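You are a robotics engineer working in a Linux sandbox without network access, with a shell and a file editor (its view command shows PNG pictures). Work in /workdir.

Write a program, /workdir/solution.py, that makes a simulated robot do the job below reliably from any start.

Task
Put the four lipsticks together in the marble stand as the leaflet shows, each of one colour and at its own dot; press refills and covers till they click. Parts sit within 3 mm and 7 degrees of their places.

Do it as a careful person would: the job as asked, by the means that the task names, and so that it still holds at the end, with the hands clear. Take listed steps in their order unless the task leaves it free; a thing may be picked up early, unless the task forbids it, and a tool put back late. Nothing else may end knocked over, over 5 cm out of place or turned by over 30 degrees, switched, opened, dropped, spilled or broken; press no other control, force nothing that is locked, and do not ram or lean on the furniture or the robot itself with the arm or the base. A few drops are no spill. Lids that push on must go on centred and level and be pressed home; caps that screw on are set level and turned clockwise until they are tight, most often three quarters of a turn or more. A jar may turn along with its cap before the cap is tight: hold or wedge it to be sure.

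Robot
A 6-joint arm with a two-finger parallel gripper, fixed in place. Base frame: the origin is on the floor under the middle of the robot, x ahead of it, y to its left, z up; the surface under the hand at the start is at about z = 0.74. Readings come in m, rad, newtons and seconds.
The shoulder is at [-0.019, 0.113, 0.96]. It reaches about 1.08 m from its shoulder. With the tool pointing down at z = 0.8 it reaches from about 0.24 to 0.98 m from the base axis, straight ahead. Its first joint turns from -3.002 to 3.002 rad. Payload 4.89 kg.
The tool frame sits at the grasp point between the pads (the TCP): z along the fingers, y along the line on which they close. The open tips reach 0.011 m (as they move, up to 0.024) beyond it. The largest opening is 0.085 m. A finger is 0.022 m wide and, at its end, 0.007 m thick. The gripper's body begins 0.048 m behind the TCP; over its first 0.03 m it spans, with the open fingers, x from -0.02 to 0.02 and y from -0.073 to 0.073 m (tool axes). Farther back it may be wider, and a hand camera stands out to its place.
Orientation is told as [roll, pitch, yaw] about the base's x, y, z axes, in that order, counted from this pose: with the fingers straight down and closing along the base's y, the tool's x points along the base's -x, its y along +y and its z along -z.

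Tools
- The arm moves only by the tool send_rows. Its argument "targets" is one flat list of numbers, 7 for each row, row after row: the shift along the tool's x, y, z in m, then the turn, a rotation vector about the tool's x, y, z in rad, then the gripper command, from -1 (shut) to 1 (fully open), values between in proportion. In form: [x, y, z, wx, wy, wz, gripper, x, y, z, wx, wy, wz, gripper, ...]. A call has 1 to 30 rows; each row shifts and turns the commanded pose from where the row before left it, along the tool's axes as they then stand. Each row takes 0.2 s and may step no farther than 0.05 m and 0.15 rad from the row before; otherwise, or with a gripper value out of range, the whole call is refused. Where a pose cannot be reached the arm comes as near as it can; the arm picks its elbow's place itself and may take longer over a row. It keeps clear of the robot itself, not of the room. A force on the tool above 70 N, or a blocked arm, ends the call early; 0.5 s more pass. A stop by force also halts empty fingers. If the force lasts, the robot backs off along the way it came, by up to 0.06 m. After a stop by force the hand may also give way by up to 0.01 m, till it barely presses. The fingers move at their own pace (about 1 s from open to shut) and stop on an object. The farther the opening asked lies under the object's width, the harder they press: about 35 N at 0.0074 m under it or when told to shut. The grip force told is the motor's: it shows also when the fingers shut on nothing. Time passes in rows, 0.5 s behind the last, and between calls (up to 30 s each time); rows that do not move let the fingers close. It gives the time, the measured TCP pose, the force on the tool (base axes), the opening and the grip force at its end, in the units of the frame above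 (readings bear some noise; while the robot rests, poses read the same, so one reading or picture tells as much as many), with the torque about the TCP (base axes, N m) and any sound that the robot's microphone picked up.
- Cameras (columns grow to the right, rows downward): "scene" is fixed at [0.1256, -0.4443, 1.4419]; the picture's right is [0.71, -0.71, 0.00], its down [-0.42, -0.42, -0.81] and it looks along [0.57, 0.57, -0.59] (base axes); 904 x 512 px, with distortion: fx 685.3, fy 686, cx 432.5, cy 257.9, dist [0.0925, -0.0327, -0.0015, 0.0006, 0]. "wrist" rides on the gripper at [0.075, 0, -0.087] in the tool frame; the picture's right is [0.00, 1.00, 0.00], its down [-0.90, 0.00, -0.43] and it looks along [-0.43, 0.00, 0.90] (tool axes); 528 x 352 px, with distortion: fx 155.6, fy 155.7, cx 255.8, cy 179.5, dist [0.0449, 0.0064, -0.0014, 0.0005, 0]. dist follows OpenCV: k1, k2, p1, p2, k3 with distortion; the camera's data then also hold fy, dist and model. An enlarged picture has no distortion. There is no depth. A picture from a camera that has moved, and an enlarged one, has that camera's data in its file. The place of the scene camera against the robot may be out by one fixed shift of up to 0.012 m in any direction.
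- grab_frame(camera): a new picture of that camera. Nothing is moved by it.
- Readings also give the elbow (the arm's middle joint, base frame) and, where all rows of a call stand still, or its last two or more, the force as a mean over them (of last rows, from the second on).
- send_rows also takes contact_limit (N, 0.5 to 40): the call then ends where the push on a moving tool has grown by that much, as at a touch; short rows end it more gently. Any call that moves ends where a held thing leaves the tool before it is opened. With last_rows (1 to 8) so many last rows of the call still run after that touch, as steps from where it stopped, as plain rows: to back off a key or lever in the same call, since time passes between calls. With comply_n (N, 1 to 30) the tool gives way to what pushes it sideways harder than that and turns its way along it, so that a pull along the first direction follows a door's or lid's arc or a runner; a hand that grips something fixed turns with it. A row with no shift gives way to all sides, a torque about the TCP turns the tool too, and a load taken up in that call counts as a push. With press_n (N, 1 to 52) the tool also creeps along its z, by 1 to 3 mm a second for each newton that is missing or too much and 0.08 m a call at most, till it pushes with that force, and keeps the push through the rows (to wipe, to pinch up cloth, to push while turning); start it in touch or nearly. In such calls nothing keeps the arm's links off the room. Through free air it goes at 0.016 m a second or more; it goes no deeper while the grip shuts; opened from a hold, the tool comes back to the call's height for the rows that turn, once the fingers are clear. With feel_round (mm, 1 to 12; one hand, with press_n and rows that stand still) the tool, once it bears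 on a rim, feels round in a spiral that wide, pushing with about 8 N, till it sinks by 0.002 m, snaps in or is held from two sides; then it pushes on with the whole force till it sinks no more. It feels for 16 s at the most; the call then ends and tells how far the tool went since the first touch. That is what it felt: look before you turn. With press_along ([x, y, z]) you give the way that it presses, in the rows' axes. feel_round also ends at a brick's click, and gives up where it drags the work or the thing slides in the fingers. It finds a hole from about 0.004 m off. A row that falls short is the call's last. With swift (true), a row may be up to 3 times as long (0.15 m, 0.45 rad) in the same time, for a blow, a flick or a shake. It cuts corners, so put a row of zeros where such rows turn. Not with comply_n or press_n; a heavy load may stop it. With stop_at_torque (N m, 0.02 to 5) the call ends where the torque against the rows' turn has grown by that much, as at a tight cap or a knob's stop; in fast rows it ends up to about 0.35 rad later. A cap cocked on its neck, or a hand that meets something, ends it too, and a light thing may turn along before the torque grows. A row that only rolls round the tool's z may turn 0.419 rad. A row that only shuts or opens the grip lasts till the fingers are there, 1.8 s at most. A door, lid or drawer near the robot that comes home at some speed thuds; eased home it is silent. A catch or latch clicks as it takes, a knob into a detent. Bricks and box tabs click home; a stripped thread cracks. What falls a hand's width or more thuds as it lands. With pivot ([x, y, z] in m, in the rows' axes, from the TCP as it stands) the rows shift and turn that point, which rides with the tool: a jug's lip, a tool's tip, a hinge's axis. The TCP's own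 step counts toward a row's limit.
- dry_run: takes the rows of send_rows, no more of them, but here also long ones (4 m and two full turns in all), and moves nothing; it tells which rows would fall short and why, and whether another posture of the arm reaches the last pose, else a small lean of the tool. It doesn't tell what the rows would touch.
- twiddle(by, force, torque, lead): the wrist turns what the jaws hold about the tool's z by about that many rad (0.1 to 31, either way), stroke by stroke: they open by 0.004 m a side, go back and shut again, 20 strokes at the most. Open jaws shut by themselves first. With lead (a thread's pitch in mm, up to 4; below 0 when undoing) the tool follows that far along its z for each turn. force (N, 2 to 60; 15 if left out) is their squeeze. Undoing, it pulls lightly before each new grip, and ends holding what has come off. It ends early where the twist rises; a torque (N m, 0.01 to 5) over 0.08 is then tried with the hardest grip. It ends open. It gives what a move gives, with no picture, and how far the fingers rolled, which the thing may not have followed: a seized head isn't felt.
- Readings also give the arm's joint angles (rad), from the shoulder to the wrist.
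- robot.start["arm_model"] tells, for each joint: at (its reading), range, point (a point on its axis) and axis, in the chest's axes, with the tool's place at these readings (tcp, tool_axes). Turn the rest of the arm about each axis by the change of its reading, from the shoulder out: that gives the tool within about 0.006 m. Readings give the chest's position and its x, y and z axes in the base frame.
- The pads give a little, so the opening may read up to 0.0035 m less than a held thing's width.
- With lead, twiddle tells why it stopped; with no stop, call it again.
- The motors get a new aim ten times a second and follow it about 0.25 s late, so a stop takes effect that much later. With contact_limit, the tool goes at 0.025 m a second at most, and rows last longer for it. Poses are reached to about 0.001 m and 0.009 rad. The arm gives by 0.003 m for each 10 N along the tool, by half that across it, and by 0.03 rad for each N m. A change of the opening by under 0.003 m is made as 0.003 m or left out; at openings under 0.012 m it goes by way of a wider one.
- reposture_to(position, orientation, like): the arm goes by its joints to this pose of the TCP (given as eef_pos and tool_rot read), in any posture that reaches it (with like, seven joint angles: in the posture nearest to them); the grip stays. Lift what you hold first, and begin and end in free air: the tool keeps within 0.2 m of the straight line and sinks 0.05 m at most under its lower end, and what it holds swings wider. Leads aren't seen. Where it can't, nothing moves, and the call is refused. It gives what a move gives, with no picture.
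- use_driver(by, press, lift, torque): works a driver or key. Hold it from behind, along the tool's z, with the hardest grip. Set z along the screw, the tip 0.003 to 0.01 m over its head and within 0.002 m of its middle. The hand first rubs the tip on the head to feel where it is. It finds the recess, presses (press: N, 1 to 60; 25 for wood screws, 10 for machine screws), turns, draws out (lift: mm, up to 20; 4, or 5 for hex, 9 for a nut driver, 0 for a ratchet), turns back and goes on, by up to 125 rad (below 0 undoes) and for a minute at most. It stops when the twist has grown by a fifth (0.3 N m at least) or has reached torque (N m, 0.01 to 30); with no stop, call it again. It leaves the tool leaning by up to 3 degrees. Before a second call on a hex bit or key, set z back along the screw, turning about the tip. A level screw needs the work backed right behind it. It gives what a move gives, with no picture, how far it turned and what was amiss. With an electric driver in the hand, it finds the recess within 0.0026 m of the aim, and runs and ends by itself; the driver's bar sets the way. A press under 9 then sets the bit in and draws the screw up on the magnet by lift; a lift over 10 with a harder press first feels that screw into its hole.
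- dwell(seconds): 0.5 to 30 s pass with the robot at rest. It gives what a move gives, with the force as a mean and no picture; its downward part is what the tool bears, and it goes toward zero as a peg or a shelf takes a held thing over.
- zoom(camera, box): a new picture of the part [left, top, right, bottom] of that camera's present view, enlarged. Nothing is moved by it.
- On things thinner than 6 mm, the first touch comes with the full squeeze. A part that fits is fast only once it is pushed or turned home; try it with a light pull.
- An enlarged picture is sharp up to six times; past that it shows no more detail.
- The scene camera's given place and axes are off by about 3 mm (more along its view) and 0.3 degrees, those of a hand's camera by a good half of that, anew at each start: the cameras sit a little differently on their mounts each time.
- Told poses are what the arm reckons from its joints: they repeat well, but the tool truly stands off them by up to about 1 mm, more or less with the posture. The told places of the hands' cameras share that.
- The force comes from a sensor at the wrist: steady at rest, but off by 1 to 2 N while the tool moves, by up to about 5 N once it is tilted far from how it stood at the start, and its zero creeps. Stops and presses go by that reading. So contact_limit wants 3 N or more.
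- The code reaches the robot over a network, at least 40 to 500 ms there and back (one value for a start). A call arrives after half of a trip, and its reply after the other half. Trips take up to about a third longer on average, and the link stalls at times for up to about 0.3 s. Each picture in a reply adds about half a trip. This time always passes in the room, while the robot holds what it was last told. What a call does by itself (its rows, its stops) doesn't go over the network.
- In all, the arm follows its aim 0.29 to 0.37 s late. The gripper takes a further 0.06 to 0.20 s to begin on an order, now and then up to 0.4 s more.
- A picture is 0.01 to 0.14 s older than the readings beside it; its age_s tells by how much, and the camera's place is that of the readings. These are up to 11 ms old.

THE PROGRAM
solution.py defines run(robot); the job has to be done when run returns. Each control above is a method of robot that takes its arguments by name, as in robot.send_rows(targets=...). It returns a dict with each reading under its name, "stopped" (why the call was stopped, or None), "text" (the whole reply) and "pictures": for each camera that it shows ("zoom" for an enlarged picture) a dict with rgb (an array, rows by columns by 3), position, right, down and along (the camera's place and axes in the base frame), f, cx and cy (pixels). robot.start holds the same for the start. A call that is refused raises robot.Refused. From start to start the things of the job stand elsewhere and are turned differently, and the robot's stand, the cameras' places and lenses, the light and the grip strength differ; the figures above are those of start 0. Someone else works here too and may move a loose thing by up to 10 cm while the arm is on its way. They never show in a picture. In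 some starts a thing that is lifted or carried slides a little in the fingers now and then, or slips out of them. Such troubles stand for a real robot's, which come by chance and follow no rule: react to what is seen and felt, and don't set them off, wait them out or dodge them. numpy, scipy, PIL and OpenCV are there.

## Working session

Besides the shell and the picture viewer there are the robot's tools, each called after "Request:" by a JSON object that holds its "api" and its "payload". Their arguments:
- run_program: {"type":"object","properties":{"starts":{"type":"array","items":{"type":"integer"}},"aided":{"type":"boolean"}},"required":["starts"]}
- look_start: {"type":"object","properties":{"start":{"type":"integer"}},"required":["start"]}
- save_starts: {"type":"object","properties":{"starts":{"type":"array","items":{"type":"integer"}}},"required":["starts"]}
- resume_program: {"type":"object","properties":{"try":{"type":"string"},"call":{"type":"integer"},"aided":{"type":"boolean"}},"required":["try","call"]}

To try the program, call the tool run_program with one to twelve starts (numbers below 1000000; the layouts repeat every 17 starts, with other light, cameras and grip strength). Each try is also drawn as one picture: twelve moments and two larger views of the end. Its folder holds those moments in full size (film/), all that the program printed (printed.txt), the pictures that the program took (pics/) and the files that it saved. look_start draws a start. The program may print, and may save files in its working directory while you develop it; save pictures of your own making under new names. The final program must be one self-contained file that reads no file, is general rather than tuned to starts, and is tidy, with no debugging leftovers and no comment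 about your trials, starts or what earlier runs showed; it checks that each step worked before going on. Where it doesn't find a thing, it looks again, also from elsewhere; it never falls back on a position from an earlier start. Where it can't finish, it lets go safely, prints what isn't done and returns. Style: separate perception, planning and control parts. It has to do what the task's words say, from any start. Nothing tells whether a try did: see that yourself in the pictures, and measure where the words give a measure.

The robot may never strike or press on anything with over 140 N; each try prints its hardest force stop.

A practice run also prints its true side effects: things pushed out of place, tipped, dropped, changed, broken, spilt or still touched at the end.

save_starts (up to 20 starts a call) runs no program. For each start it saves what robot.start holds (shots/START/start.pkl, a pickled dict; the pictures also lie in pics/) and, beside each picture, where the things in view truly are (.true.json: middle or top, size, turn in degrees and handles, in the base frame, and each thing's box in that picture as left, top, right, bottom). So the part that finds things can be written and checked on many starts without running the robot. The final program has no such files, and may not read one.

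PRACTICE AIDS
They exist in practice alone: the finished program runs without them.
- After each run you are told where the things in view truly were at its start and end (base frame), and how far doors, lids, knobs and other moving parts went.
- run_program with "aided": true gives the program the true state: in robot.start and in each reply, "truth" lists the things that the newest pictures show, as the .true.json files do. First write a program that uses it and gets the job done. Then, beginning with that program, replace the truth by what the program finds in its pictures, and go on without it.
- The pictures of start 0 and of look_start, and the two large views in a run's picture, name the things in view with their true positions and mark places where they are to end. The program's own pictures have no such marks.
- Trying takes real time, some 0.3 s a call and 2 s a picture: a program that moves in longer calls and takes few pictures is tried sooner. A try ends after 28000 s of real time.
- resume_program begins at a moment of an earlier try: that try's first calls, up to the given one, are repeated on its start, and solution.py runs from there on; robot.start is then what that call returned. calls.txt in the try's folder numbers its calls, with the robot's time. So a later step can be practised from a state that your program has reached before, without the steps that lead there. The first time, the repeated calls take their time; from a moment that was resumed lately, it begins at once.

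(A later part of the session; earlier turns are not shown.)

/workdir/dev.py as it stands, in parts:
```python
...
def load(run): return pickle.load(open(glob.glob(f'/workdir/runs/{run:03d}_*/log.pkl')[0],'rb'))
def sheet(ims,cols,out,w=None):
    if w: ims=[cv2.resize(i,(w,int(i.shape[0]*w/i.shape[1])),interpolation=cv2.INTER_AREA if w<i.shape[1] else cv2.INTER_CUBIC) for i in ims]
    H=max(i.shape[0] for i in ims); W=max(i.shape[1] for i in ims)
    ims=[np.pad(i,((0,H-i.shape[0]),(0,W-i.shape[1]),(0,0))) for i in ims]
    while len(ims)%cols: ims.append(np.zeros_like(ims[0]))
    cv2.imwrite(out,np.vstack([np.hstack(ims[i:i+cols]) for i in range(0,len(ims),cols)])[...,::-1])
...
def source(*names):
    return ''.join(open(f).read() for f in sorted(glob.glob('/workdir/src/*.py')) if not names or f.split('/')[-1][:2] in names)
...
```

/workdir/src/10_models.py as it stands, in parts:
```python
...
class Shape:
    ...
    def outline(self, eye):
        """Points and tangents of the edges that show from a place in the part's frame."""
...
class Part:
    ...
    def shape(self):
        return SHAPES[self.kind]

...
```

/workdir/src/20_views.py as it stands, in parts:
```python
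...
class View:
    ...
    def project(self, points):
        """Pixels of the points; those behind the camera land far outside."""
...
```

```bash
cd /workdir && cat src/70_task.py exp/util.py
```

```text
# ============================================================================ task

class Job:
    """Keeps track of the parts and takes them to the stand one by one."""

    TRIES = 12

    def __init__(self, robot):
        self.hand = Hand(robot)
        self.arm = self.hand.arm
        self.room = None
        self.white = np.ones(3)
        self.holes = {}
        self.fitted = set()
        self.tries = dict.fromkeys(itertools.product(KINDS, COLOURS), 0)
        self.crowded = set()
        self.surveys = 0
        self.held = None      # in the tool's frame
        self.held_width = 0.0

    # -------------------------------------------------------------- getting about

    def in_hand(self):
        return self.held.at(self.hand.pose @ self.held.pose)

    def home(self, kind, colour):
        return self.room.stand @ frame(position=STAND_HOLES[self.holes[colour]] + UP * HOME[kind])

    def go(self, goal):
        load = self.held.corners()[::4] if self.held else np.zeros((0, 3))
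        path = plan_route(self.arm, self.hand.pose, goal, self.hand.opening, self.room.solids(), load)
        if path is None:
            raise Setback("no clear way")
        self.hand.travel(path)

    def visit(self, target, direction, distance, axes=None):
        """Take the hand camera to where it sees the target; direction and axes are in the board's frame."""
        board = self.room.board[:3, :3]
        goal = plan_viewpoint(self.arm, self.hand.camera, self.hand.pose, target, board @ unit(direction),
                              distance, self.room.solids(), None if axes is None else board @ axes)
        if goal is None:
            raise Setback("no place to look from")
        self.go(goal)

    # -------------------------------------------------------------------- looking

    def patch(self, x, y, half_x, half_y):
        return apply(self.room.board, grid((x - half_x, x, x + half_x), (y - half_y, y, y + half_y), (0, 0.03)))

    def clues(self, views, shrink=1, masked=()):
        screens = self.room.furniture() + [self.room.parts[key].box(4 * MM) for key in masked]
        return [Clues(view, self.white, screens, shrink) for view in views]

    def find_workplace(self):
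        """Find the board and the stand, set the hand camera right on them and read the dots."""
        hand = self.hand
        scene = View(hand.robot.start["pictures"]["scene"])
        board, _ = find_board(scene, frame(position=(0.2, 0, DESK_HEIGHT)), 0.85, np.arange(-180, 180, 5) * DEG, 12 * MM)
        self.room = room = Room.around(find_board(scene, board, 0.03, np.arange(-5, 5.1, 1) * DEG, 4 * MM)[0])
        self.visit(apply(room.board, (-0.04, 0, 0)), -UP, 0.38, tool_axes(0, 15 * DEG))
        wide = hand.look(self.patch(0, 0, 0.15, 0.42), 1.3)
        self.room = room = Room.around(find_board(wide, room.board, 0.04, np.arange(-4, 4.1, 0.5) * DEG, 3 * MM)[0])
        views = [hand.look(self.patch(0, 0, 0.05, 0.16), 4)]
        for direction, axes in (((0, 0.4, -1), tool_axes(70 * DEG)), ((1.2, 0, -1), tool_axes(0, 45 * DEG)),
                                ((0, -0.4, -1), tool_axes(-70 * DEG))):
            self.visit(apply(room.board, UP * STAND[1, 2]), direction, 0.22, axes)
            views.append(hand.look(self.patch(0, 0, 0.05, 0.16), 3))
        room.board, room.stand, hand.mount, share = calibrate(views, room.board, room.stand)
        self.white = measure_white(views, room.board)
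        self.holes = read_dots(views, room.stand, self.white)
        LOG("calibration", room.board[:3, 3], hand.mount[:3, 3] * 1e3, share, self.holes)

    def survey(self):
        """Look over the whole desk for the parts that are still loose, each time from other places."""
        room, views = self.room, []
        sideways = (0, 0.4, -0.4)[self.surveys % 3]
        for index, y in enumerate(np.linspace(-0.36, 0.36, 5)):
            if (index + self.surveys) % 2:
                self.visit(apply(room.board, (0, y, 0)), (0, sideways, -1), 0.36, tool_axes(0))
            else:
                self.visit(apply(room.board, (-0.04, y, 0)), (0.7, -sideways, -1), 0.36, tool_axes(0, 30 * DEG))
            low, high = max(y - 0.33, -0.55), min(y + 0.33, 0.55)
            views.append(self.hand.look(self.patch(-0.02, (low + high) / 2, 0.24, (high - low) / 2), 3))
            if index == 2 and not self.surveys:
                leaflet = self.hand.look(self.patch(0.25, 0, 0.12, 0.25), 2)
        if not self.surveys:
            room.leaflet, _ = search_outline(views + [leaflet], room.leaflet, LEAFLET_OUTLINE,
                                             grid([0], np.arange(-0.15, 0.16, 0.03), [0]))
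            room.basket, _ = search_outline(views, room.basket, BASKET_OUTLINE, grid(*[(-0.03, 0, 0.03)] * 2, [0]))
        self.surveys += 1
        room.parts = {key: room.parts[key] for key in self.fitted}
        clues = self.clues(views, masked=self.fitted)
        for colour in COLOURS:
            for seen in find_parts(clues, room, colour, self.loose_kinds(colour), room.board[:3, 3], (0.3, 0.6)):
                room.parts[seen.part.key] = settled(room, seen.part)
        LOG("survey", len(room.parts)); KEEP(views, "survey", self)

    def loose_kinds(self, colour):
        return [kind for kind in KINDS if (kind, colour) not in self.fitted]

    def look_closely(self, part, views):
        """Add a picture of the part to the views and find it in them; None if it is not there."""
        views.append(self.hand.look(part.box(12 * MM).corners()))
        found = recognise(views, self.clues(views, 2, self.fitted), self.room, part, self.loose_kinds(part.colour))
        KEEP(views[-1:] if len(views) > 2 else views, "pick", self, key=part.key, pose=(found or part).pose)
        if found:
            self.room.parts[part.key] = found
            LOG("look", part.key, DIFF(part.pose, found.pose), TRUE(found))
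        return found

    def locate(self, key):
        """A close look at a part; if it is not where it was, a survey first.  Returns the part and the views."""
        for again in (False, True):
            if again:
                self.survey()
            if key in self.room.parts:
                part = self.room.parts[key]
                first, second = viewing_directions(self.room, part)
                self.visit(part.middle, first, 0.2)
                views = [self.hand.look(part.box(12 * MM).corners())]
                self.visit(part.middle, second, 0.2)
                if self.look_closely(part, views):
                    return self.room.parts[key], views
        raise Setback("it was not found")

    def set_stand(self, stand):
        self.room.stand = stand
        for key in self.fitted:
            self.room.parts[key] = Part(*key, self.home(*key))

    def inspect_stand(self):
        """See where the stand is and that all that was put in it is still in place."""
        room = self.room
        self.visit(apply(room.stand, UP * 0.05), (0.8, 0, -1), 0.23, tool_axes(0, 35 * DEG))
        view = self.hand.look(apply(room.stand, grid((-0.04, 0.035), (-0.1, 0.1), (0.03, 0.1))), 3.5)
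        blockers = [solid for part in room.parts.values() for solid in part.solids()]
        stand, share = trace_stand(view, room.stand, blockers)
        LOG("inspect", DIFF(room.stand, stand), share); KEEP([view], "stand", self, pose=stand)
        if share < 0.7:
            view = self.hand.look(self.patch(0, 0, 0.12, 0.22), 2.5)
            guess, _ = find_stand(view, room.stand, 0.11, np.arange(-30, 31, 2) * DEG)
            stand, share = max((stand, share), trace_stand(view, guess, []), key=lambda fit: fit[1])
            LOG("searched", DIFF(room.stand, stand), share); KEEP([view], "stand", self, pose=stand)
        if share < 0.4:
            raise Setback("the stand was not found")
        self.set_stand(stand)
        clues = self.clues([view], 2)
        for colour, kind in itertools.product(COLOURS, reversed(KINDS)):
            covered = any((upper, colour) in self.fitted for upper in KINDS[KINDS.index(kind) + 1:])
            if (kind, colour) in self.fitted and not covered:
                part = room.parts[kind, colour]
                rise = height_over_home(clues, part)
                if rise > 4.5 * MM:
                    self.fitted.remove(part.key)
                    room.parts[part.key] = part.at(shifted(part.pose, UP * min(rise, CLEAR[kind])))

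    def measure_held(self):
        """See how the part sits between the pads now."""
        hand = self.hand
        if abs(hand.opening - self.held_width) > 3.6 * MM:
            raise Setback("it slipped out")
        if abs(self.held.axis[1]) < 0.5:
            view = hand.picture(self.in_hand().box(8 * MM).corners())
            found, share = trace_held(view, self.in_hand(), hand.pose, hand.opening)
            LOG("held", DIFF(self.in_hand().pose, found.pose), share, hand.opening, TRUE(found))
            KEEP([view], "held", self, key=found.key, pose=found.pose, expected=self.in_hand().pose)
            if share > 0.55:
                self.held = found.at(invert(hand.pose) @ found.pose)

    # ------------------------------------------------------------------- handling

    def choose_grasp(self, part):
        """The grasp to use, and whether the part can go straight to the stand with it."""
        direct = plan_fitting(self.arm, self.room, part, self.home(*part.key))
        if direct and direct.cost < 4:
            return direct, True
        aside = plan_setting_aside(self.arm, self.room, part, ROOMY)
        if direct and (aside is None or direct.cost < aside.cost + 2 or self.tries[part.key] > 3):
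            return direct, True
        if aside is None and part.key in self.crowded:
            aside = plan_setting_aside(self.arm, self.room, part, TIGHT)
        if aside is None:
            self.crowded.add(part.key)
            raise Setback("there is no room for the fingers")
        return aside, False

    def pick(self, key):
        """Take a part up; returns whether it is held so that it can be fitted."""
        hand = self.hand
        part, views = self.locate(key)
        grasp, direct = self.choose_grasp(part)
        hand.set_fingers(grasp.opening)
        self.go(grasp.raised(RISE))
        seen = self.look_closely(part, views)
        if seen is None:
            raise Setback("it has moved")
        grasp = carried_over(self.arm, self.room, grasp, part, seen)
        if grasp is None:
            grasp, direct = self.choose_grasp(seen)
            self.go(shifted(hand.pose, UP * 0.02))
            hand.set_fingers(grasp.opening)
            self.go(grasp.raised(RISE))
        LOG("grasp", direct, GRIP(grasp, seen))
        hand.move(grasp.raised(25 * MM))
        hand.feel_towards(grasp.raised(12 * MM))
        left = hand.feel_towards(grasp.raised(-0.5 * MM))
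        LOG("down", DIFF(grasp.pose, hand.pose), hand.force)
        if left > 3.5 * MM:
            raise Setback("the fingers met something")
        hand.set_fingers(0)
        LOG("shut", hand.opening, hand.reply["gripper_force"], hand.force)
        if abs(hand.opening - grasp.width) > 3.6 * MM:
            raise Setback("the fingers missed it")
        seen = between_pads(seen, hand.pose)
        self.held, self.held_width = seen.at(invert(hand.pose) @ seen.pose), grasp.width
        del self.room.parts[key]
        hand.move(shifted(hand.pose, way_in(hand.pose) * RISE), 12 * MM)
        return direct

    def plan_letting_go(self, targets, near=None):
        return plan_release(self.arm, targets, invert(self.held.pose), self.held_width, self.room.solids(), near)

    def let_go(self, pose):
        """Open the fingers and rise clear of the part, which is left at the pose."""
        self.room.parts[self.held.key], self.held = self.held.at(pose), None
        self.hand.set_fingers(self.held_width + 6 * MM)
        self.hand.move(shifted(self.hand.pose, way_in(self.hand.pose) * RISE), 15 * MM)

    def lay_aside(self):
        """Lay the held part down on the free desk."""
        hand = self.hand
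        places = spare_places(self.arm, self.room, self.in_hand())
        release = self.plan_letting_go(places)
        if release is None:
            release = plain_release(hand.pose, self.in_hand(), self.held_width, places[0])
        self.go(release.raised(RISE))
        place = release.pose @ self.held.pose
        self.measure_held()
        release = (self.plan_letting_go([place], hand.pose)
                   or plain_release(hand.pose, self.in_hand(), self.held_width, places[0]))
        self.go(release.raised(20 * MM))
        hand.feel_towards(release.raised(-1.5 * MM), 4)
        LOG("laid", DIFF(release.pose, hand.pose), hand.force)
        self.crowded.discard(self.held.key)
        self.let_go(self.in_hand().pose)

    def sight_hole(self):
        """The held part's place, as the camera sees the stand from here; None if it is not in sight."""
        room, hole = self.room, STAND_HOLES[self.holes[self.held.colour]]
        view = self.hand.look(apply(room.stand, hole + grid((-0.04, 0.024), (-0.035, 0.035), [0])), 3)
        blockers = [solid for part in (*room.parts.values(), self.in_hand()) for solid in part.solids()]
        spread = np.array([MM, MM, 0.5 * MM, 1e-3, 1e-3, 2e-3])
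        stand, share = fit_outline([view], room.stand, lambda eye: STAND_OUTLINE, (2, 1.2, 0.8, 0.5), spread, blockers)
        LOG("stand", DIFF(room.stand, stand), share); KEEP([view], "stand", self, pose=stand)
        return stand @ invert(room.stand) @ self.home(*self.held.key) if share > 0.45 else None

    def slide_in(self, seat):
        """Lower the held part onto its seat, feeling for the way in at the rim; returns whether it got there."""
        hand, kind = self.hand, self.held.kind

        def height():
            return hand.pose[2, 3] - seat[2, 3]

        at_rest = hand.force
        for search in ({}, {"feel_round": 4}, None):
            hand.feel_towards(shifted(hand.pose, -UP * (height() + MM)))
            LOG("slide", height() * 1e3, (hand.pose - seat)[:2, 3] * 1e3, hand.force - at_rest)
            if height() < 6 * MM or height() > RIM[kind] + 4 * MM or search is None:
                break
            hand.press_down(at_rest[2] + 9, **search)
            LOG("press", search, height() * 1e3, (hand.pose - seat)[:2, 3] * 1e3, hand.force - at_rest)
        return height() < 6 * MM

    def press_home(self, at_rest):
        """Push until the part snaps in, taking a new hold if the pads slide; returns whether it snapped."""
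        hand, start = self.hand, self.hand.pose
        for _ in range(3):
            for _ in range(14):
                push = (hand.force - at_rest)[2]
                if hand.snapped or push > 40 or hand.pose[2, 3] < start[2, 3] - 5.5 * MM:
                    break
                hand.shift(-UP * np.clip((15 - push) * hand.GIVE, 1.3 * MM, 3.5 * MM))
                LOG("push", (hand.pose - start)[2, 3] * 1e3, hand.force - at_rest, hand.snapped)
            hand.ease(at_rest)
            if hand.snapped:
                break
            hand.set_fingers(self.held_width + 6 * MM)
            hand.shift(UP * (start[2, 3] - hand.pose[2, 3]))
            hand.set_fingers(0)
        return hand.snapped

    def fit(self):
        """Put the held part in its place; returns False if it is still in the hand."""
        hand, key = self.hand, self.held.key
        clear = CLEAR[self.held.kind]
        for attempt in range(4):
            release = self.plan_letting_go([self.home(*key)], hand.pose if attempt else None)
            if release is None:
                return False
            self.go(shifted(release.pose, UP * (clear + 18 * MM)))
            self.measure_held()
            home = self.sight_hole()
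            if home is None and attempt == 0:
                self.inspect_stand()
                continue
            release = self.plan_letting_go([self.home(*key) if home is None else home], hand.pose)
            if release is None:
                return False
            if norm(turn_vector(hand.pose[:3, :3].T @ release.pose[:3, :3])) > 8 * DEG:
                continue
            for _ in range(2):
                hand.move(shifted(release.pose, UP * (clear + 4 * MM)), 8 * MM)
            LOG("over", DIFF(shifted(release.pose, UP * (clear + 4 * MM)), hand.pose), TRUE(self.in_hand()))
            at_rest, hand.snapped = hand.force, False
            if self.slide_in(release.pose):
                done = self.held.kind == "case" or self.press_home(at_rest)
                hand.ease(at_rest)
                self.let_go(self.home(*key))
                if done:
                    self.fitted.add(key)
                return True
            hand.move(shifted(hand.pose, UP * (release.pose[2, 3] + clear + 18 * MM - hand.pose[2, 3])), 8 * MM)
        return False

    def recover(self):
        """After a setback: see whether the hand is empty, and rise clear."""
        hand = self.hand
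        if self.held and abs(hand.opening - self.held_width) > 3.6 * MM:
            self.held = None
        if not self.held and hand.aim == 0:
            hand.set_fingers(hand.opening + 6 * MM)
        rise = np.clip(self.room.board[2, 3] + 0.12 - hand.pose[2, 3], 0, RISE)
        hand.follow(straight(hand.pose, shifted(hand.pose, way_in(hand.pose) * rise), 12 * MM))

    # --------------------------------------------------------------- the whole job

    def next_part(self):
        """One of the parts whose turn it is; those that are hemmed in or have often failed come last."""
        waiting = [(self.loose_kinds(colour)[0], colour) for colour in COLOURS if self.loose_kinds(colour)]
        waiting = [key for key in waiting if self.tries[key] < self.TRIES]
        return min(waiting, key=lambda key: (KINDS.index(key[0]), self.tries[key] // 4, key in self.crowded), default=None)

    def work(self):
        self.find_workplace()
        self.survey()
        while key := self.next_part():
            self.tries[key] += 1
            LOG("==", key, self.tries[key])
            try:
                if self.held:
                    self.lay_aside()
                if self.pick(key) and self.fit():
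                    self.inspect_stand()
                else:
                    self.lay_aside()
            except Setback as setback:
                print(f"{key[1]} {key[0]}: {setback}")
                self.recover()


def run(robot):
    job = Job(robot)
    job.work()
    for kind, colour in job.tries:
        if (kind, colour) not in job.fitted:
            print(f"Not done: the {colour} {kind} is not in its place.")


import pickle,time,traceback
STORE={'views':[]}; NOW={}
STD=('t:','eef_pos','tool_rot','wrist_force','torque','gripper_width','gripper_force','joint angles','elbow','joints allow','chest','mean force','truth')
def fmt(a):
    if isinstance(a,(float,np.floating)): return f"{a:.4f}" if 0<abs(a)<0.1 else f"{a:.2f}"
    if isinstance(a,np.ndarray): return str(np.round(a,3 if np.abs(a).max()<1 and len(a)==3 and a[2]>.5 else 1).tolist())
    if isinstance(a,tuple): return '-'.join(map(str,a))
    return str(a)
def LOG(*a): print(f"[{NOW.get('n',0)} {NOW.get('t',0):.0f}]",*map(fmt,a))
def KEEP(views,tag,job,**k):
    for v in views:
        STORE['views'].append(dict(pic=dict(rgb=cv2.imencode('.png',np.uint8(np.round(v.rgb)))[1],covered=np.packbits(v.free>0.5),f=v.focal,cx=v.centre[0]+.5,cy=v.centre[1]+.5,position=v.pose[:3,3],right=v.pose[:3,0],down=v.pose[:3,1],along=v.pose[:3,2]),tool=job.hand.pose,opening=job.hand.opening,tag=tag,n=NOW.get('n'),
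          room=dict(board=job.room.board,stand=job.room.stand,leaflet=job.room.leaflet,basket=job.room.basket,parts={k:p.pose for k,p in job.room.parts.items()}),fitted=set(job.fitted),**k))
    STORE.update(white=job.white,holes=job.holes,shoulder=job.arm.shoulder,camera=job.hand.camera)
def DIFF(a,b):
    if abs(a[2,2])>.9 or True: return f"d{np.round((b-a)[:3,3]*1e3,1).tolist()} {angle_between(a[:3,2],b[:3,2])/DEG:.1f}deg"
def TRUE(part):
    t=[x for x in NOW.get('truth',[]) if x['name'].endswith(part.kind)]
    if not t: return ''
    x=min(t,key=lambda x:norm(part.middle-x['centre']))
    return f"true{np.round((part.middle-x['centre'])*1e3,1).tolist()} {angle_between(part.axis,UP)/DEG-x['tilt']:.0f}"
def GRIP(pl,part):
    g=invert(part.pose)@pl.pose; a=np.arccos(-g[2,2]); tip=apply(g,[[0,0,tip_reach(pl.width)]])[0]; d=dot(tip[:2],unit(g[:2,2]))+.011*abs(np.cos(a))
    return f"{pl.cost:.1f}(a{a/DEG:.0f}{'B' if g[2,0]>.01 else 'A'} r{np.arcsin(pl.pose[2,1])/DEG:.0f} g{(pl.opening-pl.width)*500:.1f} d{d*1e3:.1f} h{tip[2]*1e3:.0f} w{pl.width*1e3:.0f})"
class Spy:
    def __init__(s,robot): s.r=robot; s.start=robot.start; s.Refused=robot.Refused
    def __getattr__(s,name):
        def call(**k):
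            r=getattr(s.r,name)(**k); NOW['n']=NOW.get('n',0)+1; NOW['t']=r.get('t',NOW.get('t',0))
            if 'truth' in r: NOW['truth']=r['truth']['things'] if isinstance(r['truth'],dict) else r['truth']
            if name=='send_rows':
                e=[l[:150] for l in r['text'].split('\n') if not l.startswith(STD) and 'changed by as much' not in l]
                if e: LOG('   !',e)
            return r
        return call
real_run=run
def run(robot):
    t=time.process_time()
    try: real_run(Spy(robot))
    except Exception: traceback.print_exc(file=__import__('sys').stdout)
    finally: pickle.dump(STORE,open('log.pkl','wb')); LOG('END cpu',time.process_time()-t)
```

```bash
cd /workdir && for s in 1 3 8; do echo "=== $s"; grep -v -E "push|height|checked" runs/019_start$s/printed.txt | grep -n -E "==|: |END" | head -70; done
```

```text
=== 1
1:[16 16] calibration [0.676, 0.315, 0.74] [-0.9, -0.1, -2.5] 0.99 {'red': 3, 'pink': 2, 'orange': 1, 'purple': 0}
3:[60 36] == case-red 1
14:[86 78] == case-pink 1
25:[112 114] == case-orange 1
35:[138 153] == case-orange 2
41:[153 175]    ! ['stopped in row 6: the held thing left the tool; the commanded pose is now the measured one']
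42:orange case: stopped in row 6: the held thing left the tool; the commanded pose is now the measured one
43:[155 178] == case-orange 3
54:[226 246] == case-orange 4
65:[255 289] == case-purple 1
71:[269 309]    ! ['stopped in row 6: the held thing left the tool; the commanded pose is now the measured one']
72:purple case: stopped in row 6: the held thing left the tool; the commanded pose is now the measured one
73:[271 312] == case-purple 2
75:purple case: it was not found
76:[322 350] == case-purple 3
88:[346 391]    ! ['the tool went since the first touch: [-0.003, 0.0022, -0.0161]', 'stopped in row 5: it sank and bears again, or is held from two sides; the commanded pose is now the measured one']
89:[346 391] press {'feel_round': 4} -6.67 [-2.6, 2.5] [-0.9, 0.4, 0.7]
92:[352 400] == refill-red 1
94:red refill: there is no room for the fingers
95:[359 410] == refill-pink 1
103:[383 448] == refill-pink 2
113:[410 489]    ! ['heard: snap']
115:[419 499] == refill-orange 1
125:[446 540]    ! ['heard: snap']
127:[453 551] == refill-purple 1
139:[478 594]    ! ['the tool went since the first touch: [-0.0027, 0.0005, -0.0164]', 'stopped in row 5: it sank and bears again, or is held from two sides; the commanded pose is now the measured one']
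140:[478 594] press {'feel_round': 4} -0.61 [-2.5, 1.0] [0.3, -0.4, 1.4]
142:[482 599]    ! ['heard: snap']
144:[489 611] == refill-red 2
150:red refill: the fingers missed it
151:[507 639] == refill-red 3
153:red refill: there is no room for the fingers
154:[517 653] == refill-red 4
156:red refill: there is no room for the fingers
157:[526 663] == refill-red 5
159:red refill: there is no room for the fingers
160:[535 673] == refill-red 6
162:red refill: there is no room for the fingers
163:[544 683] == refill-red 7
165:red refill: there is no room for the fingers
166:[553 693] == refill-red 8
168:red refill: there is no room for the fingers
169:[562 703] == refill-red 9
171:red refill: there is no room for the fingers
172:[571 714] == refill-red 10
174:red refill: there is no room for the fingers
175:[580 724] == refill-red 11
177:red refill: there is no room for the fingers
178:[589 734] == refill-red 12
180:red refill: there is no room for the fingers
181:[598 744] == cover-pink 1
188:[617 777] == cover-pink 2
200:[642 833]    ! ['the tool went since the first touch: [-0.0005, 0.0003, -0.0003]']
201:[642 833] press {'feel_round': 4} 21.48 [-0.3, -0.3] [1.1, 0.0, 8.4]
209:[654 866]    ! ['the tool went since the first touch: [0.0002, 0.0009, -0.0002]']
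210:[654 866] press {'feel_round': 4} 22.11 [0.2, 1.2] [0.2, 0.1, 8.3]
216:[667 884]    ! ['heard: snap']
218:[676 894] == cover-orange 1
228:[702 933]    ! ['heard: snap']
230:[710 942] == cover-purple 1
238:[732 978] == cover-purple 2
248:[758 1021]    ! ['heard: snap']
250:Not done: the red refill is not in its place.
251:Not done: the red cover is not in its place.
252:[766 1030] END cpu 85.94
=== 3
1:[16 21] calibration [0.724, 0.365, 0.739] [-0.0, 1.3, -4.4] 1.00 {'red': 3, 'pink': 2, 'orange': 1, 'purple': 0}
3:[60 63] == case-red 1
14:[88 118] == case-pink 1
25:[115 165] == case-orange 1
38:[146 218] == case-purple 1
49:[174 276] == refill-red 1
51:red refill: no clear way
52:[184 293] == refill-red 2
54:red refill: no clear way
55:[194 309] == refill-red 3
57:red refill: no clear way
58:[204 324] == refill-red 4
60:red refill: no clear way
61:[214 340] == refill-pink 1
69:[238 384] == refill-pink 2
79:[265 431]    ! ['heard: snap']
81:[272 444] == refill-orange 1
83:orange refill: there is no room for the fingers
84:[281 458] == refill-purple 1
92:[303 506] == refill-purple 2
102:[330 553]    ! ['heard: snap']
104:[337 565] == refill-orange 2
112:[360 612] == refill-orange 3
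122:[386 664]    ! ['heard: snap']
124:[394 674] == refill-red 5
126:red refill: no clear way
127:[404 693] == refill-red 6
129:red refill: no clear way
130:[415 710] == refill-red 7
132:red refill: no clear way
133:[426 727] == refill-red 8
135:red refill: no clear way
136:[437 744] == refill-red 9
138:red refill: no clear way
139:[448 761] == refill-red 10
141:red refill: no clear way
142:[459 778] == refill-red 11
144:red refill: no clear way
145:[470 796] == refill-red 12
147:red refill: no clear way
148:[481 813] == cover-pink 1
156:[503 856] == cover-pink 2
166:[530 912]    ! ['heard: snap']
168:[538 924] == cover-orange 1
178:[564 974]    ! ['heard: snap']
180:[572 986] == cover-purple 1
190:[599 1037]    ! ['heard: snap']
192:Not done: the red refill is not in its place.
193:Not done: the red cover is not in its place.
194:[607 1049] END cpu 82.54
=== 8
1:[16 19] calibration [0.625, 0.316, 0.738] [-2.2, 1.5, -0.0] 0.99 {'red': 3, 'pink': 2, 'orange': 1, 'purple': 0}
3:[60 48] == case-red 1
14:[87 98] == case-pink 1
25:[115 143] == case-orange 1
36:[142 185] == case-purple 1
47:[168 224] == refill-red 1
49:red refill: there is no room for the fingers
50:[175 236] == refill-pink 1
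52:pink refill: there is no room for the fingers
53:[182 245] == refill-orange 1
63:[210 292]    ! ['heard: snap']
65:[216 302] == refill-purple 1
78:[248 360]    ! ['heard: snap']
80:[255 371] == refill-red 2
88:[277 413] == refill-red 3
98:[303 457]    ! ['heard: snap']
100:[311 467] == refill-pink 2
108:[334 516] == refill-pink 3
118:[360 560]    ! ['heard: snap']
120:[369 572] == cover-red 1
130:[393 616]    ! ['heard: snap']
132:[400 626] == cover-pink 1
138:pink cover: no clear way
139:[416 656] == cover-pink 2
151:[450 724]    ! ['heard: snap']
153:[458 734] == cover-orange 1
159:orange cover: no clear way
160:[474 766] == cover-orange 2
172:[508 835]    ! ['heard: snap']
174:[516 845] == cover-purple 1
184:[541 888]    ! ['heard: snap']
186:[548 898] END cpu 71.26
```

```bash
cd /workdir && grep -v -E "push|height|checked" runs/019_start1/printed.txt | sed -n '25,92p;128,152p;186,216p'
```

```text
[112 114] == case-orange 1
[118 120] look case-orange d[0.9, 1.0, 0.0] 0.2deg true[2.1, 0.5, 0.9] 0
[122 124] look case-orange d[-0.0, 0.1, 0.0] 0.0deg true[2.1, 0.6, 0.9] 0
[122 124] grasp True 3.8(a75B r2 g5.0 d5.0 h32 w21)
[125 130] down d[-0.5, 0.2, -0.3] 0.2deg [-0.5, 0.8, 1.1]
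[126 132] shut 0.0209 35.50 [-1.0, 0.6, 1.1]
[130 138] held d[-1.4, 1.5, -4.9] 8.0deg 0.76 0.0209 true[-1.3, 3.4, -6.2] 6
[131 138] stand d[0.2, -0.7, -0.6] 0.0deg 0.80
[134 145] held d[0.2, 0.1, -0.0] 0.1deg 0.79 0.0209 true[1.0, 5.3, -5.3] 8
[136 150] laid d[-0.8, -0.8, -0.9] 0.1deg [-0.2, 0.5, -0.2]
[138 153] == case-orange 2
[144 159] look case-orange d[1.7, -3.3, 0.8] 0.4deg true[1.7, 0.4, -0.1] 0
[148 166] look case-orange d[-0.3, -0.2, 0.0] 0.5deg true[1.6, 0.2, -0.1] 0
[148 166] grasp True 2.6(a60A r-1 g5.0 d9.1 h29 w21)
[151 172] down d[-0.2, -0.1, -0.8] 0.2deg [1.0, 1.0, -0.1]
[152 174] shut 0.0209 35.50 [1.1, 0.8, -0.3]
[153 175]    ! ['stopped in row 6: the held thing left the tool; the commanded pose is now the measured one']
orange case: stopped in row 6: the held thing left the tool; the commanded pose is now the measured one
[155 178] == case-orange 3
[200 198] survey 12
[206 211] look case-orange d[-0.1, 0.9, 0.0] 0.8deg true[0.7, 0.8, -0.1] 0
[210 215] look case-orange d[-0.3, 0.2, 0.0] 0.4deg true[0.6, 1.1, -0.1] 0
[210 215] grasp True 3.8(a75B r4 g5.0 d5.0 h32 w21)
[213 221] down d[0.5, 0.8, -0.2] 0.2deg [0.7, 0.4, -0.3]
[214 223] shut 0.0209 36.30 [0.7, 0.3, 0.1]
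[218 230] held d[-0.9, 2.0, -4.9] 7.1deg 0.93 0.0209 true[-1.9, 3.5, -6.2] 6
[219 230] stand d[0.3, -0.8, -0.6] 0.0deg 0.97
[222 237] held d[0.0, 0.2, -0.2] 0.1deg 0.86 0.0209 true[1.9, 6.0, -4.8] 7
[224 242] laid d[-0.3, 0.4, -1.8] 0.2deg [0.0, 0.3, 0.7]
[226 246] == case-orange 4
[232 252] look case-orange d[-0.8, -5.3, 1.7] 0.7deg true[1.5, 0.8, -0.1] 0
[236 259] look case-orange d[0.0, -0.2, 0.0] 0.2deg true[1.5, 0.6, -0.1] 0
[236 259] grasp True 2.6(a60A r-1 g5.0 d9.1 h29 w21)
[239 265] down d[0.0, 0.9, -0.6] 0.2deg [1.0, 1.1, -0.3]
[240 267] shut 0.0209 36.00 [1.2, 0.6, -0.2]
[244 274] held d[0.2, -0.8, 0.0] 1.1deg 1.00 0.0209 true[0.4, -0.2, 0.2] 0
[245 274] stand d[-0.5, 0.1, -0.0] 0.0deg 0.99
[247 278] over d[-0.3, 0.7, -0.3] 0.1deg true[1.1, 0.1, 0.1] -1
[248 280] slide 0.17 [-0.1, -0.2] [0.1, -0.2, 3.8]
[255 289] inspect d[-0.2, -0.3, 0.0] 0.0deg 0.99
[255 289] == case-purple 1
[260 297] look case-purple d[0.9, -1.1, 0.0] 0.0deg true[0.8, 0.0, 0.4] 0
[264 301] look case-purple d[-0.0, 0.4, 0.0] 0.0deg true[0.8, 0.4, 0.4] 0
[264 301] grasp True 1.0(a45A r0 g5.0 d16.0 h29 w21)
[267 307] down d[0.1, -0.0, -0.5] 0.1deg [-0.7, -0.1, 0.9]
[268 308] shut 0.0209 35.70 [-0.9, 0.2, 1.1]
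[269 309]    ! ['stopped in row 6: the held thing left the tool; the commanded pose is now the measured one']
purple case: stopped in row 6: the held thing left the tool; the commanded pose is now the measured one
[271 312] == case-purple 2
[316 335] survey 12
purple case: it was not found
[322 350] == case-purple 3
[327 358] look case-purple d[14.4, 3.5, -24.2] 141.7deg true[0.7, 0.7, 0.2] 0
[331 362] look case-purple d[-0.5, 0.2, 0.5] 0.7deg true[0.3, 0.8, 0.9] -0
[331 362] grasp True 1.4(a60B r-3 g5.0 d11.0 h29 w21)
[334 368] down d[0.4, 0.4, -0.3] 0.3deg [0.2, 0.1, 0.4]
[335 369] shut 0.0209 35.90 [0.3, -0.3, 0.6]
[339 375] held d[-1.2, 0.9, -7.7] 5.6deg 0.90 0.0209 true[-0.9, 1.5, -8.2] 5
[340 375] stand d[0.5, -0.2, -0.7] 0.0deg 0.97
[342 379] over d[-0.2, 0.6, -0.1] 0.1deg true[-1.8, 2.4, -7.3] -4
[343 381] slide 9.63 [-0.1, 0.6] [0.2, 0.6, 1.7]
[344 382] press {} 9.43 [0.3, 0.2] [-0.3, 0.0, 9.5]
[345 384] slide 9.53 [0.3, 0.3] [-0.2, 0.4, 1.5]
[346 391]    ! ['the tool went since the first touch: [-0.003, 0.0022, -0.0161]', 'stopped in row 5: it sank and bears again, or is held from two sides; the commanded pose is now the measured one']
[346 391] press {'feel_round': 4} -6.67 [-2.6, 2.5] [-0.9, 0.4, 0.7]
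[347 392] slide -1.27 [-2.8, 2.6] [-0.2, 0.0, -0.5]
[352 400] inspect d[0.4, 0.1, 0.0] 0.0deg 0.99
[352 400] == refill-red 1
[459 559] look refill-purple d[-0.2, -1.7, 0.0] 0.9deg true[1.1, 0.3, 0.9] 0
[463 563] look refill-purple d[-0.2, 0.6, 0.0] 0.1deg true[0.8, 0.9, 0.9] 0
[463 563] grasp True 2.8(a75B r-4 g5.0 d5.0 h32 w17)
[466 569] down d[0.8, -0.1, -0.2] 0.4deg [0.2, -0.1, 0.3]
[467 571] shut 0.0167 36.20 [0.0, 0.3, 0.4]
[471 580] held d[-1.0, 0.7, -2.0] 0.2deg 0.98 0.0167 true[-0.4, -0.1, -3.1] 0
[472 580] stand d[0.5, -0.6, -0.4] 0.0deg 0.61
[474 583] over d[0.2, 0.5, 0.3] 0.2deg true[-0.7, 1.0, -2.7] 0
[475 585] slide 15.89 [0.0, 0.6] [0.1, 0.2, 1.2]
[476 586] press {} 15.39 [0.5, 0.3] [0.5, -0.6, 9.3]
[477 588] slide 15.59 [0.2, 0.5] [-0.1, -0.2, 1.8]
[478 594]    ! ['the tool went since the first touch: [-0.0027, 0.0005, -0.0164]', 'stopped in row 5: it sank and bears again, or is held from two sides; the commanded pose is now the measured one']
[478 594] press {'feel_round': 4} -0.61 [-2.5, 1.0] [0.3, -0.4, 1.4]
[479 596] slide -0.81 [-2.4, 1.0] [-0.2, -0.4, 2.9]
[482 599]    ! ['heard: snap']
[489 611] inspect d[0.0, 0.2, 0.0] 0.0deg 0.99
[489 611] == refill-red 2
[497 619] look refill-red d[0.0, 0.2, 0.0] 0.1deg true[0.1, -0.3, -0.1] 0
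[501 627] look refill-red d[-0.1, 0.1, 0.0] 0.4deg true[0.0, -0.4, -0.1] 0
[501 627] grasp False 8.3(a90B r-39 g1.3 d-2.4 h5 w13)
[504 633] down d[0.2, -0.1, -0.3] 0.3deg [1.4, 0.8, 0.0]
[505 635] shut 0.00 25.60 [0.3, -0.1, 3.6]
red refill: the fingers missed it
[507 639] == refill-red 3
[516 650] look refill-red d[0.6, 4.4, 0.0] 2.0deg true[0.7, -0.0, 0.9] 0
[611 764] shut 0.0481 35.50 [0.8, 0.1, 1.9]
[615 774] laid d[-0.3, 0.4, 0.6] 0.1deg [-0.4, 0.4, 1.9]
[617 777] == cover-pink 2
[623 783] look cover-pink d[-1.2, 0.5, -0.6] 0.4deg true[1.5, 1.3, -0.1] 0
[627 792] look cover-pink d[0.0, -0.0, 0.0] 0.1deg true[1.5, 1.3, -0.1] 0
[627 792] grasp True 1.8(a45A r-1 g5.0 d9.1 h32 w21)
[630 798] down d[0.4, -0.4, -0.2] 0.3deg [1.6, 1.1, -0.7]
[631 799] shut 0.0209 35.90 [1.6, 0.9, 0.1]
[635 806] held d[5.6, 0.0, -1.1] 2.0deg 0.82 0.0209 true[4.7, 0.6, -1.5] 1
[636 806] stand d[-0.4, -0.4, 0.4] 0.0deg 0.99
[638 810] over d[-0.2, 0.0, 0.3] 0.2deg true[4.8, -0.0, -1.8] -2
[639 813] slide 22.38 [0.6, 0.1] [0.6, 0.5, 1.1]
[640 815] press {} 21.98 [0.6, -0.2] [2.1, 0.7, 9.2]
[641 816] slide 21.88 [0.5, 0.1] [0.2, -0.4, 2.2]
[642 833]    ! ['the tool went since the first touch: [-0.0005, 0.0003, -0.0003]']
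[642 833] press {'feel_round': 4} 21.48 [-0.3, -0.3] [1.1, 0.0, 8.4]
[643 835] slide 21.68 [0.0, -0.7] [-0.1, 0.7, 2.8]
[647 838] held d[-0.8, -0.2, 0.7] 0.4deg 0.95 0.0209 true[2.9, -0.1, -0.6] -1
[648 838] stand d[-0.7, -0.3, 0.3] 0.0deg 0.99
[650 842] over d[-0.4, -0.1, 0.1] 0.2deg true[4.1, -0.1, -1.1] -1
[651 845] slide 22.61 [0.5, -0.0] [-0.2, 0.4, 1.2]
[652 847] press {} 22.21 [-0.3, -0.5] [1.2, 0.6, 10.0]
[653 848] slide 22.51 [0.6, -0.2] [-0.7, 0.6, 1.8]
[654 866]    ! ['the tool went since the first touch: [0.0002, 0.0009, -0.0002]']
[654 866] press {'feel_round': 4} 22.11 [0.2, 1.2] [0.2, 0.1, 8.3]
[655 867] slide 22.41 [0.5, 1.2] [-0.6, 0.2, 2.6]
[659 871] held d[-0.5, 0.0, 0.2] 0.4deg 0.92 0.0209 true[2.8, -0.1, -1.0] -0
[660 871] stand d[-0.8, -0.4, 0.2] 0.0deg 0.98
[662 875] over d[0.1, -0.7, -0.1] 0.1deg true[3.5, 0.3, -0.4] -1
[663 879] slide 0.62 [-0.0, 0.2] [1.3, -0.1, 2.8]
[667 884]    ! ['heard: snap']
```

```bash
cd /workdir && grep -v -E "push|height|checked" runs/019_start3/printed.txt | sed -n '49,54p'; grep -v -E "push|height|checked" runs/019_start8/printed.txt | sed -n '132,151p'; cat dev.py; cat my/t_plan.py
```

```text
[174 276] == refill-red 1
[182 286] look refill-red d[-0.1, 0.3, 0.6] 2.3deg true[-0.4, -0.0, -1.5] -0
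red refill: no clear way
[184 293] == refill-red 2
[192 302] look refill-red d[-0.1, -0.2, 0.2] 0.0deg true[-0.4, -0.2, -1.4] -0
red refill: no clear way
[400 626] == cover-pink 1
[406 633] look cover-pink d[-0.4, -2.0, 0.1] 5.5deg true[-0.5, 0.4, -2.1] 0
[410 641] look cover-pink d[0.2, -0.0, 0.0] 0.3deg true[-0.4, 0.3, -2.1] 0
[410 641] grasp True 1.6(a45A r0 g5.0 d9.1 h32 w21)
[413 648] down d[-0.2, 0.9, -0.1] 0.4deg [0.0, -0.6, -2.7]
[414 650] shut 0.0208 44.90 [0.6, -0.9, -1.7]
pink cover: no clear way
[416 656] == cover-pink 2
[420 665] held d[-0.0, 1.9, 0.1] 0.7deg 0.98 0.0208 true[-0.7, 1.2, -1.5] -0
[422 671] laid d[0.1, -0.0, 0.6] 0.2deg [0.0, -1.2, 1.9]
[430 684] look cover-pink d[-0.7, -0.6, -0.6] 0.2deg true[-0.3, 0.9, -1.1] 0
[434 693] look cover-pink d[-0.1, -0.1, 0.0] 0.1deg true[-0.3, 0.9, -1.1] 0
[434 693] grasp True 3.6(a30A r-4 g5.0 d5.0 h14 w21)
[437 699] down d[-0.4, -0.9, -0.7] 0.1deg [-1.0, -1.1, 2.3]
[438 701] shut 0.0205 44.90 [-0.9, -1.1, 2.8]
[442 709] held d[-0.7, 0.2, -0.5] 0.6deg 1.00 0.0205 true[-0.1, 0.7, -1.5] -0
[443 709] stand d[-0.1, 0.0, 0.4] 0.0deg 0.99
[445 713] over d[0.4, -0.2, -0.3] 0.1deg true[0.5, 0.6, -1.5] -1
[446 718] slide 1.10 [0.4, 0.0] [-0.4, 0.1, 2.3]
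[450 724]    ! ['heard: snap']
import pickle, numpy as np, cv2, glob
def load(run): return pickle.load(open(glob.glob(f'/workdir/runs/{run:03d}_*/log.pkl')[0],'rb'))
def sheet(ims,cols,out,w=None):
    if w: ims=[cv2.resize(i,(w,int(i.shape[0]*w/i.shape[1])),interpolation=cv2.INTER_AREA if w<i.shape[1] else cv2.INTER_CUBIC) for i in ims]
    H=max(i.shape[0] for i in ims); W=max(i.shape[1] for i in ims)
    ims=[np.pad(i,((0,H-i.shape[0]),(0,W-i.shape[1]),(0,0))) for i in ims]
    while len(ims)%cols: ims.append(np.zeros_like(ims[0]))
    cv2.imwrite(out,np.vstack([np.hstack(ims[i:i+cols]) for i in range(0,len(ims),cols)])[...,::-1])
import json,sys,time
def source(*names):
    return ''.join(open(f).read() for f in sorted(glob.glob('/workdir/src/*.py')) if not names or f.split('/')[-1][:2] in names)
def survey(start,G):
    L=pickle.load(open([f for f in sorted(glob.glob(f'/workdir/runs/*_start{start}/log.pkl')) if f.split('/')[3][:3] in('008','009')][-1],'rb'))
    for v in L['views']: v['view']=G['View'](G['mosaic'](v['tiles']),L['mount'],v['tool'])
    L['survey']=[v['view'] for v in L['views'] if v['tag']=='survey']
    t=json.load(open(f'/workdir/shots/{start%17}/pics/000_scene.true.json'))
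    L['truth']=[x for x in t['things'] if x['name'].split()[-1] in('case','refill','cover')]; L['things']=t['things']
    return L
def layout(s,G):
    r=pickle.load(open('/workdir/my/boards.pkl','rb'))[s]
    room=G['Room'](r['board'],r['stand'],r['leaflet'],r['basket'],{k:G['Part'](*k,p) for k,p in r['parts'].items()})
    return room,G['Kinematics'](np.add(r['chest'],r['p0']))
def overlay(G,d,pose=None,scale=1):
    v=G['View'](d['pic']); pose=d['pose'] if pose is None else pose
    o=G['STAND_OUTLINE'] if d['tag']=='stand' else G['SHAPES'][d['key'][0]].outline(G['apply'](G['invert'](pose),v.pose[:3,3]))
    P=G['apply'](pose,o[0]); px=v.project(P); lo=np.maximum(px.min(0)-25,0).astype(int); hi=(px.max(0)+25).astype(int)
    im=cv2.resize(np.uint8(v.rgb)[lo[1]:hi[1],lo[0]:hi[0]],None,fx=scale,fy=scale,interpolation=cv2.INTER_CUBIC)
    for p,s in zip((px-lo+.5)*scale-.5,v.sees(P)): cv2.circle(im,tuple(int(round(x*16)) for x in p),16,(0,255,0) if s else (0,0,255),-1,cv2.LINE_AA,4)
    return im
from dev import *
exec(source('00','10','20','30','40','50'))
def desc(pl,part):
    g=invert(part.pose)@pl.pose; a=np.arccos(-g[2,2]); tip=apply(g,[[0,0,tip_reach(pl.width)]])[0]; d=dot(tip[:2],unit(g[:2,2]))+.011*abs(np.cos(a))
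    return f"{pl.cost:.1f}(a{a/DEG:.0f}{'B' if g[2,0]>.01 else 'A'}r{np.arcsin(pl.pose[2,1])/DEG:.0f}g{(pl.opening-pl.width)*500:.0f}d{d*1e3:.0f}w{pl.width*1e3:.0f})"
for s in map(int,sys.argv[1:]):
  room,arm=layout(s,globals()); t=time.time(); out=[]
  for k in room.parts: room.parts[k]=settled(room,room.parts[k])
  order=['purple','orange','pink','red']
  for kind in ('case','refill','cover'):
    todo=list(COLOURS)
    while todo:
      c=todo.pop(0); part=room.parts[kind,c]
      home=room.stand@frame(position=STAND_HOLES[order.index(c)]+UP*HOME[kind])
      pl=plan_fitting(arm,room,part,home); o=f"{kind[:3]}{c[0]}:"
      if pl: o+=desc(pl,part)
      if not pl or pl.cost>4:
        p2=plan_setting_aside(arm,room,part,ROOMY)
        if p2: o+=' S'+desc(p2,part)
        else:
          p2=plan_setting_aside(arm,room,part,TIGHT)
          o+=' T'+(desc(p2,part) if p2 else 'NONE')
      if not pl or pl.cost>4: out.append(o)
      room.parts[kind,c]=part.at(home)
  print(s,f"{time.time()-t:.0f}s",' '.join(out),flush=True)
```

```bash
cd /workdir && cat >> dev.py <<'EOF'

def loadrun(name):
    L=pickle.load(open(f'/workdir/runs/{name}/log.pkl','rb'))
    for d in L['views']:
        p=d['pic']; p['rgb']=cv2.imdecode(p['rgb'],1); h,w=p['rgb'].shape[:2]
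        p['covered']=np.unpackbits(p['covered'])[:h*w].reshape(h,w)>0
    return L
def room_of(G,d):
    r=d['room']; return G['Room'](r['board'],r['stand'],r['leaflet'],r['basket'],{k:G['Part'](*k,p) for k,p in r['parts'].items()})
def draw(G,d,poses,scale=1,pad=25):
    v=G['View'](d['pic']); im=None
    for pose,col in zip(poses,((0,255,0),(255,0,255),(0,200,255))):
        o=G['STAND_OUTLINE'] if d['tag']=='stand' else G['SHAPES'][d['key'][0]].outline(G['apply'](G['invert'](pose),v.pose[:3,3]))
        px=v.project(G['apply'](pose,o[0]))
        if im is None:
            lo=np.maximum(px.min(0)-pad,0).astype(int); hi=(px.max(0)+pad).astype(int)
            im=cv2.resize(np.uint8(v.rgb)[lo[1]:hi[1],lo[0]:hi[0]],None,fx=scale,fy=scale,interpolation=cv2.INTER_CUBIC)
        for p in (px-lo+.5)*scale-.5: cv2.circle(im,tuple(int(round(x*16)) for x in p),18,col,-1,cv2.LINE_AA,4)
    return im
EOF
cat > my/v1.py <<'EOF'
from dev import *
exec(source('00','10','20','30','40','50'))
L=loadrun('019_start1')
ims=[]
for d in L['views']:
    if d['tag']=='held' and d['n'] in (130,339,471,635):
        ims.append(draw(globals(),d,[d['pose'],d['expected']],1,40)); print(d['n'],ims[-1].shape)
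sheet(ims,4,'pics/a.png',480)
EOF
./py my/v1.py; grep held runs/019_start*/printed.txt | grep -v "left the tool" | awk '{print $1,$2,$4,$5,$6,$7,$8,$10,$11,$12,$13}' | sed 's/runs.019_//; s/.printed.txt//'
```

```text
130 (333, 221, 3)
339 (304, 225, 3)
471 (323, 202, 3)
635 (425, 228, 3)
start1:[77 65] d[0.3, -0.1, -0.0] 0.2deg 0.99 true[0.8, -0.0, 0.2] -1
start1:[103 103] d[0.7, -0.2, 0.2] 0.5deg 1.00 true[1.3, 0.1, 0.7] -1
start1:[130 138] d[-1.4, 1.5, -4.9] 8.0deg 0.76 true[-1.3, 3.4, -6.2] 6
start1:[134 145] d[0.2, 0.1, -0.0] 0.1deg 0.79 true[1.0, 5.3, -5.3] 8
start1:[218 230] d[-0.9, 2.0, -4.9] 7.1deg 0.93 true[-1.9, 3.5, -6.2] 6
start1:[222 237] d[0.0, 0.2, -0.2] 0.1deg 0.86 true[1.9, 6.0, -4.8] 7
start1:[244 274] d[0.2, -0.8, 0.0] 1.1deg 1.00 true[0.4, -0.2, 0.2] 0
start1:[339 375] d[-1.2, 0.9, -7.7] 5.6deg 0.90 true[-0.9, 1.5, -8.2] 5
start1:[346 391] ['the tool went since the touch: [-0.003, 0.0022, -0.0161]',
start1:[379 440] d[0.3, 1.0, -1.5] 0.5deg 0.94 true[0.4, 2.6, -1.2] -0
start1:[401 476] d[0.5, -0.0, 0.6] 0.6deg 1.00 true[0.7, 0.4, -0.1] 0
start1:[439 530] d[-0.4, 0.4, -0.0] 0.6deg 0.95 true[0.4, -0.8, -0.9] 1
start1:[471 580] d[-1.0, 0.7, -2.0] 0.2deg 0.98 true[-0.4, -0.1, -3.1] 0
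start1:[478 594] ['the tool went since the touch: [-0.0027, 0.0005, -0.0164]',
start1:[635 806] d[5.6, 0.0, -1.1] 2.0deg 0.82 true[4.7, 0.6, -1.5] 1
start1:[647 838] d[-0.8, -0.2, 0.7] 0.4deg 0.95 true[2.9, -0.1, -0.6] -1
start1:[659 871] d[-0.5, 0.0, 0.2] 0.4deg 0.92 true[2.8, -0.1, -1.0] -0
start1:[694 919] d[0.8, -0.3, -0.7] 0.3deg 0.99 true[1.0, 0.2, 0.6] 0
start1:[728 970] d[0.1, 0.7, -0.5] 1.0deg 0.99 true[1.0, 1.2, -0.6] 1
start1:[750 1008] d[1.0, -0.0, 0.4] 1.6deg 0.99 true[0.8, -0.2, 0.0] 1
start3:[77 100] d[1.0, 0.3, 0.3] 0.4deg 1.00 true[-1.2, 0.5, -1.4] -1
start3:[106 150] d[1.7, -0.6, 0.3] 4.5deg 1.00 true[-0.3, 0.2, -1.7] 1
start3:[133 197] d[0.7, -0.9, -0.2] 0.2deg 0.96 true[-0.1, -0.4, -1.3] -0
start3:[163 252] d[-0.9, 0.9, -0.2] 0.3deg 0.92 true[-1.0, 0.5, -1.1] 0
start3:[234 373] d[-1.1, 0.3, -0.7] 0.7deg 0.96 true[-0.9, -0.1, -2.3] -0
start3:[258 418] d[-0.6, 0.4, -1.3] 0.4deg 0.98 true[-0.2, 0.7, -1.6] 0
start3:[299 496] d[-0.1, -0.4, -1.1] 0.4deg 0.95 true[-0.0, 0.0, -2.7] -0
start3:[323 539] d[-2.0, 2.9, -1.2] 2.4deg 0.98 true[-0.6, 0.4, -1.7] 1
start3:[356 602] d[-0.1, 0.4, -0.3] 0.4deg 0.95 true[-0.5, -0.6, -1.4] -0
start3:[378 647] d[-0.5, -0.2, -1.6] 0.4deg 0.97 true[-0.7, -0.6, -2.3] 0
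start3:[499 845] d[-0.2, -0.1, -0.5] 0.3deg 0.98 true[-0.3, -0.3, -1.8] 0
start3:[521 893] d[-0.8, 0.3, -1.1] 0.2deg 1.00 true[-1.1, 0.1, -2.0] 0
start3:[556 956] d[-0.2, -0.0, -0.7] 0.3deg 0.97 true[-0.3, 0.2, -1.3] 0
start3:[590 1018] d[-0.3, -0.6, -1.0] 0.4deg 0.98 true[-0.1, -0.7, -1.6] -0
start8:[77 82] d[0.5, 1.0, 0.6] 1.0deg 0.96 true[0.2, 0.4, -0.1] 0
start8:[105 127] d[0.0, 0.7, 0.6] 0.4deg 0.96 true[-0.2, 0.6, -1.3] 1
start8:[133 171] d[0.3, 0.8, 0.3] 0.5deg 0.97 true[-0.5, 0.9, -0.7] 0
start8:[159 210] d[0.3, 0.7, 0.4] 0.3deg 0.88 true[0.2, 0.5, -0.8] 0
start8:[203 281] d[0.4, 0.2, -0.9] 0.6deg 0.95 true[-0.7, 0.9, -1.7] 1
start8:[234 335] d[-0.4, 0.9, -0.8] 1.0deg 0.97 true[-0.8, 0.7, -1.8] 0
start8:[241 348] d[-0.0, 0.0, -0.1] 0.0deg 0.97 true[-1.2, 1.5, -2.2] -1
start8:[273 404] d[-0.3, 0.3, -0.2] 0.8deg 0.95 true[-0.2, 0.9, -1.5] -1
start8:[295 443] d[-0.7, 0.5, -0.8] 0.6deg 0.99 true[0.1, 0.0, -1.0] 0
start8:[330 507] d[-0.2, 0.1, 0.2] 0.4deg 0.97 true[-0.8, 1.2, -1.9] -1
start8:[352 546] d[0.1, 0.2, -1.5] 0.3deg 0.94 true[0.6, 0.3, -2.3] -0
start8:[386 602] d[1.4, -0.6, -1.4] 1.5deg 0.92 true[-0.4, -0.1, -1.2] 1
start8:[420 665] d[-0.0, 1.9, 0.1] 0.7deg 0.98 true[-0.7, 1.2, -1.5] -0
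start8:[442 709] d[-0.7, 0.2, -0.5] 0.6deg 1.00 true[-0.1, 0.7, -1.5] -0
start8:[478 777] d[0.3, 2.3, -0.1] 0.9deg 0.97 true[-0.7, 1.2, -1.7] -1
start8:[500 820] d[-1.3, 0.2, -0.8] 0.1deg 0.96 true[0.0, 0.5, -2.0] -1
start8:[534 874] d[0.2, 0.4, -0.4] 0.2deg 0.95 true[0.6, 0.5, -1.1] 0
```

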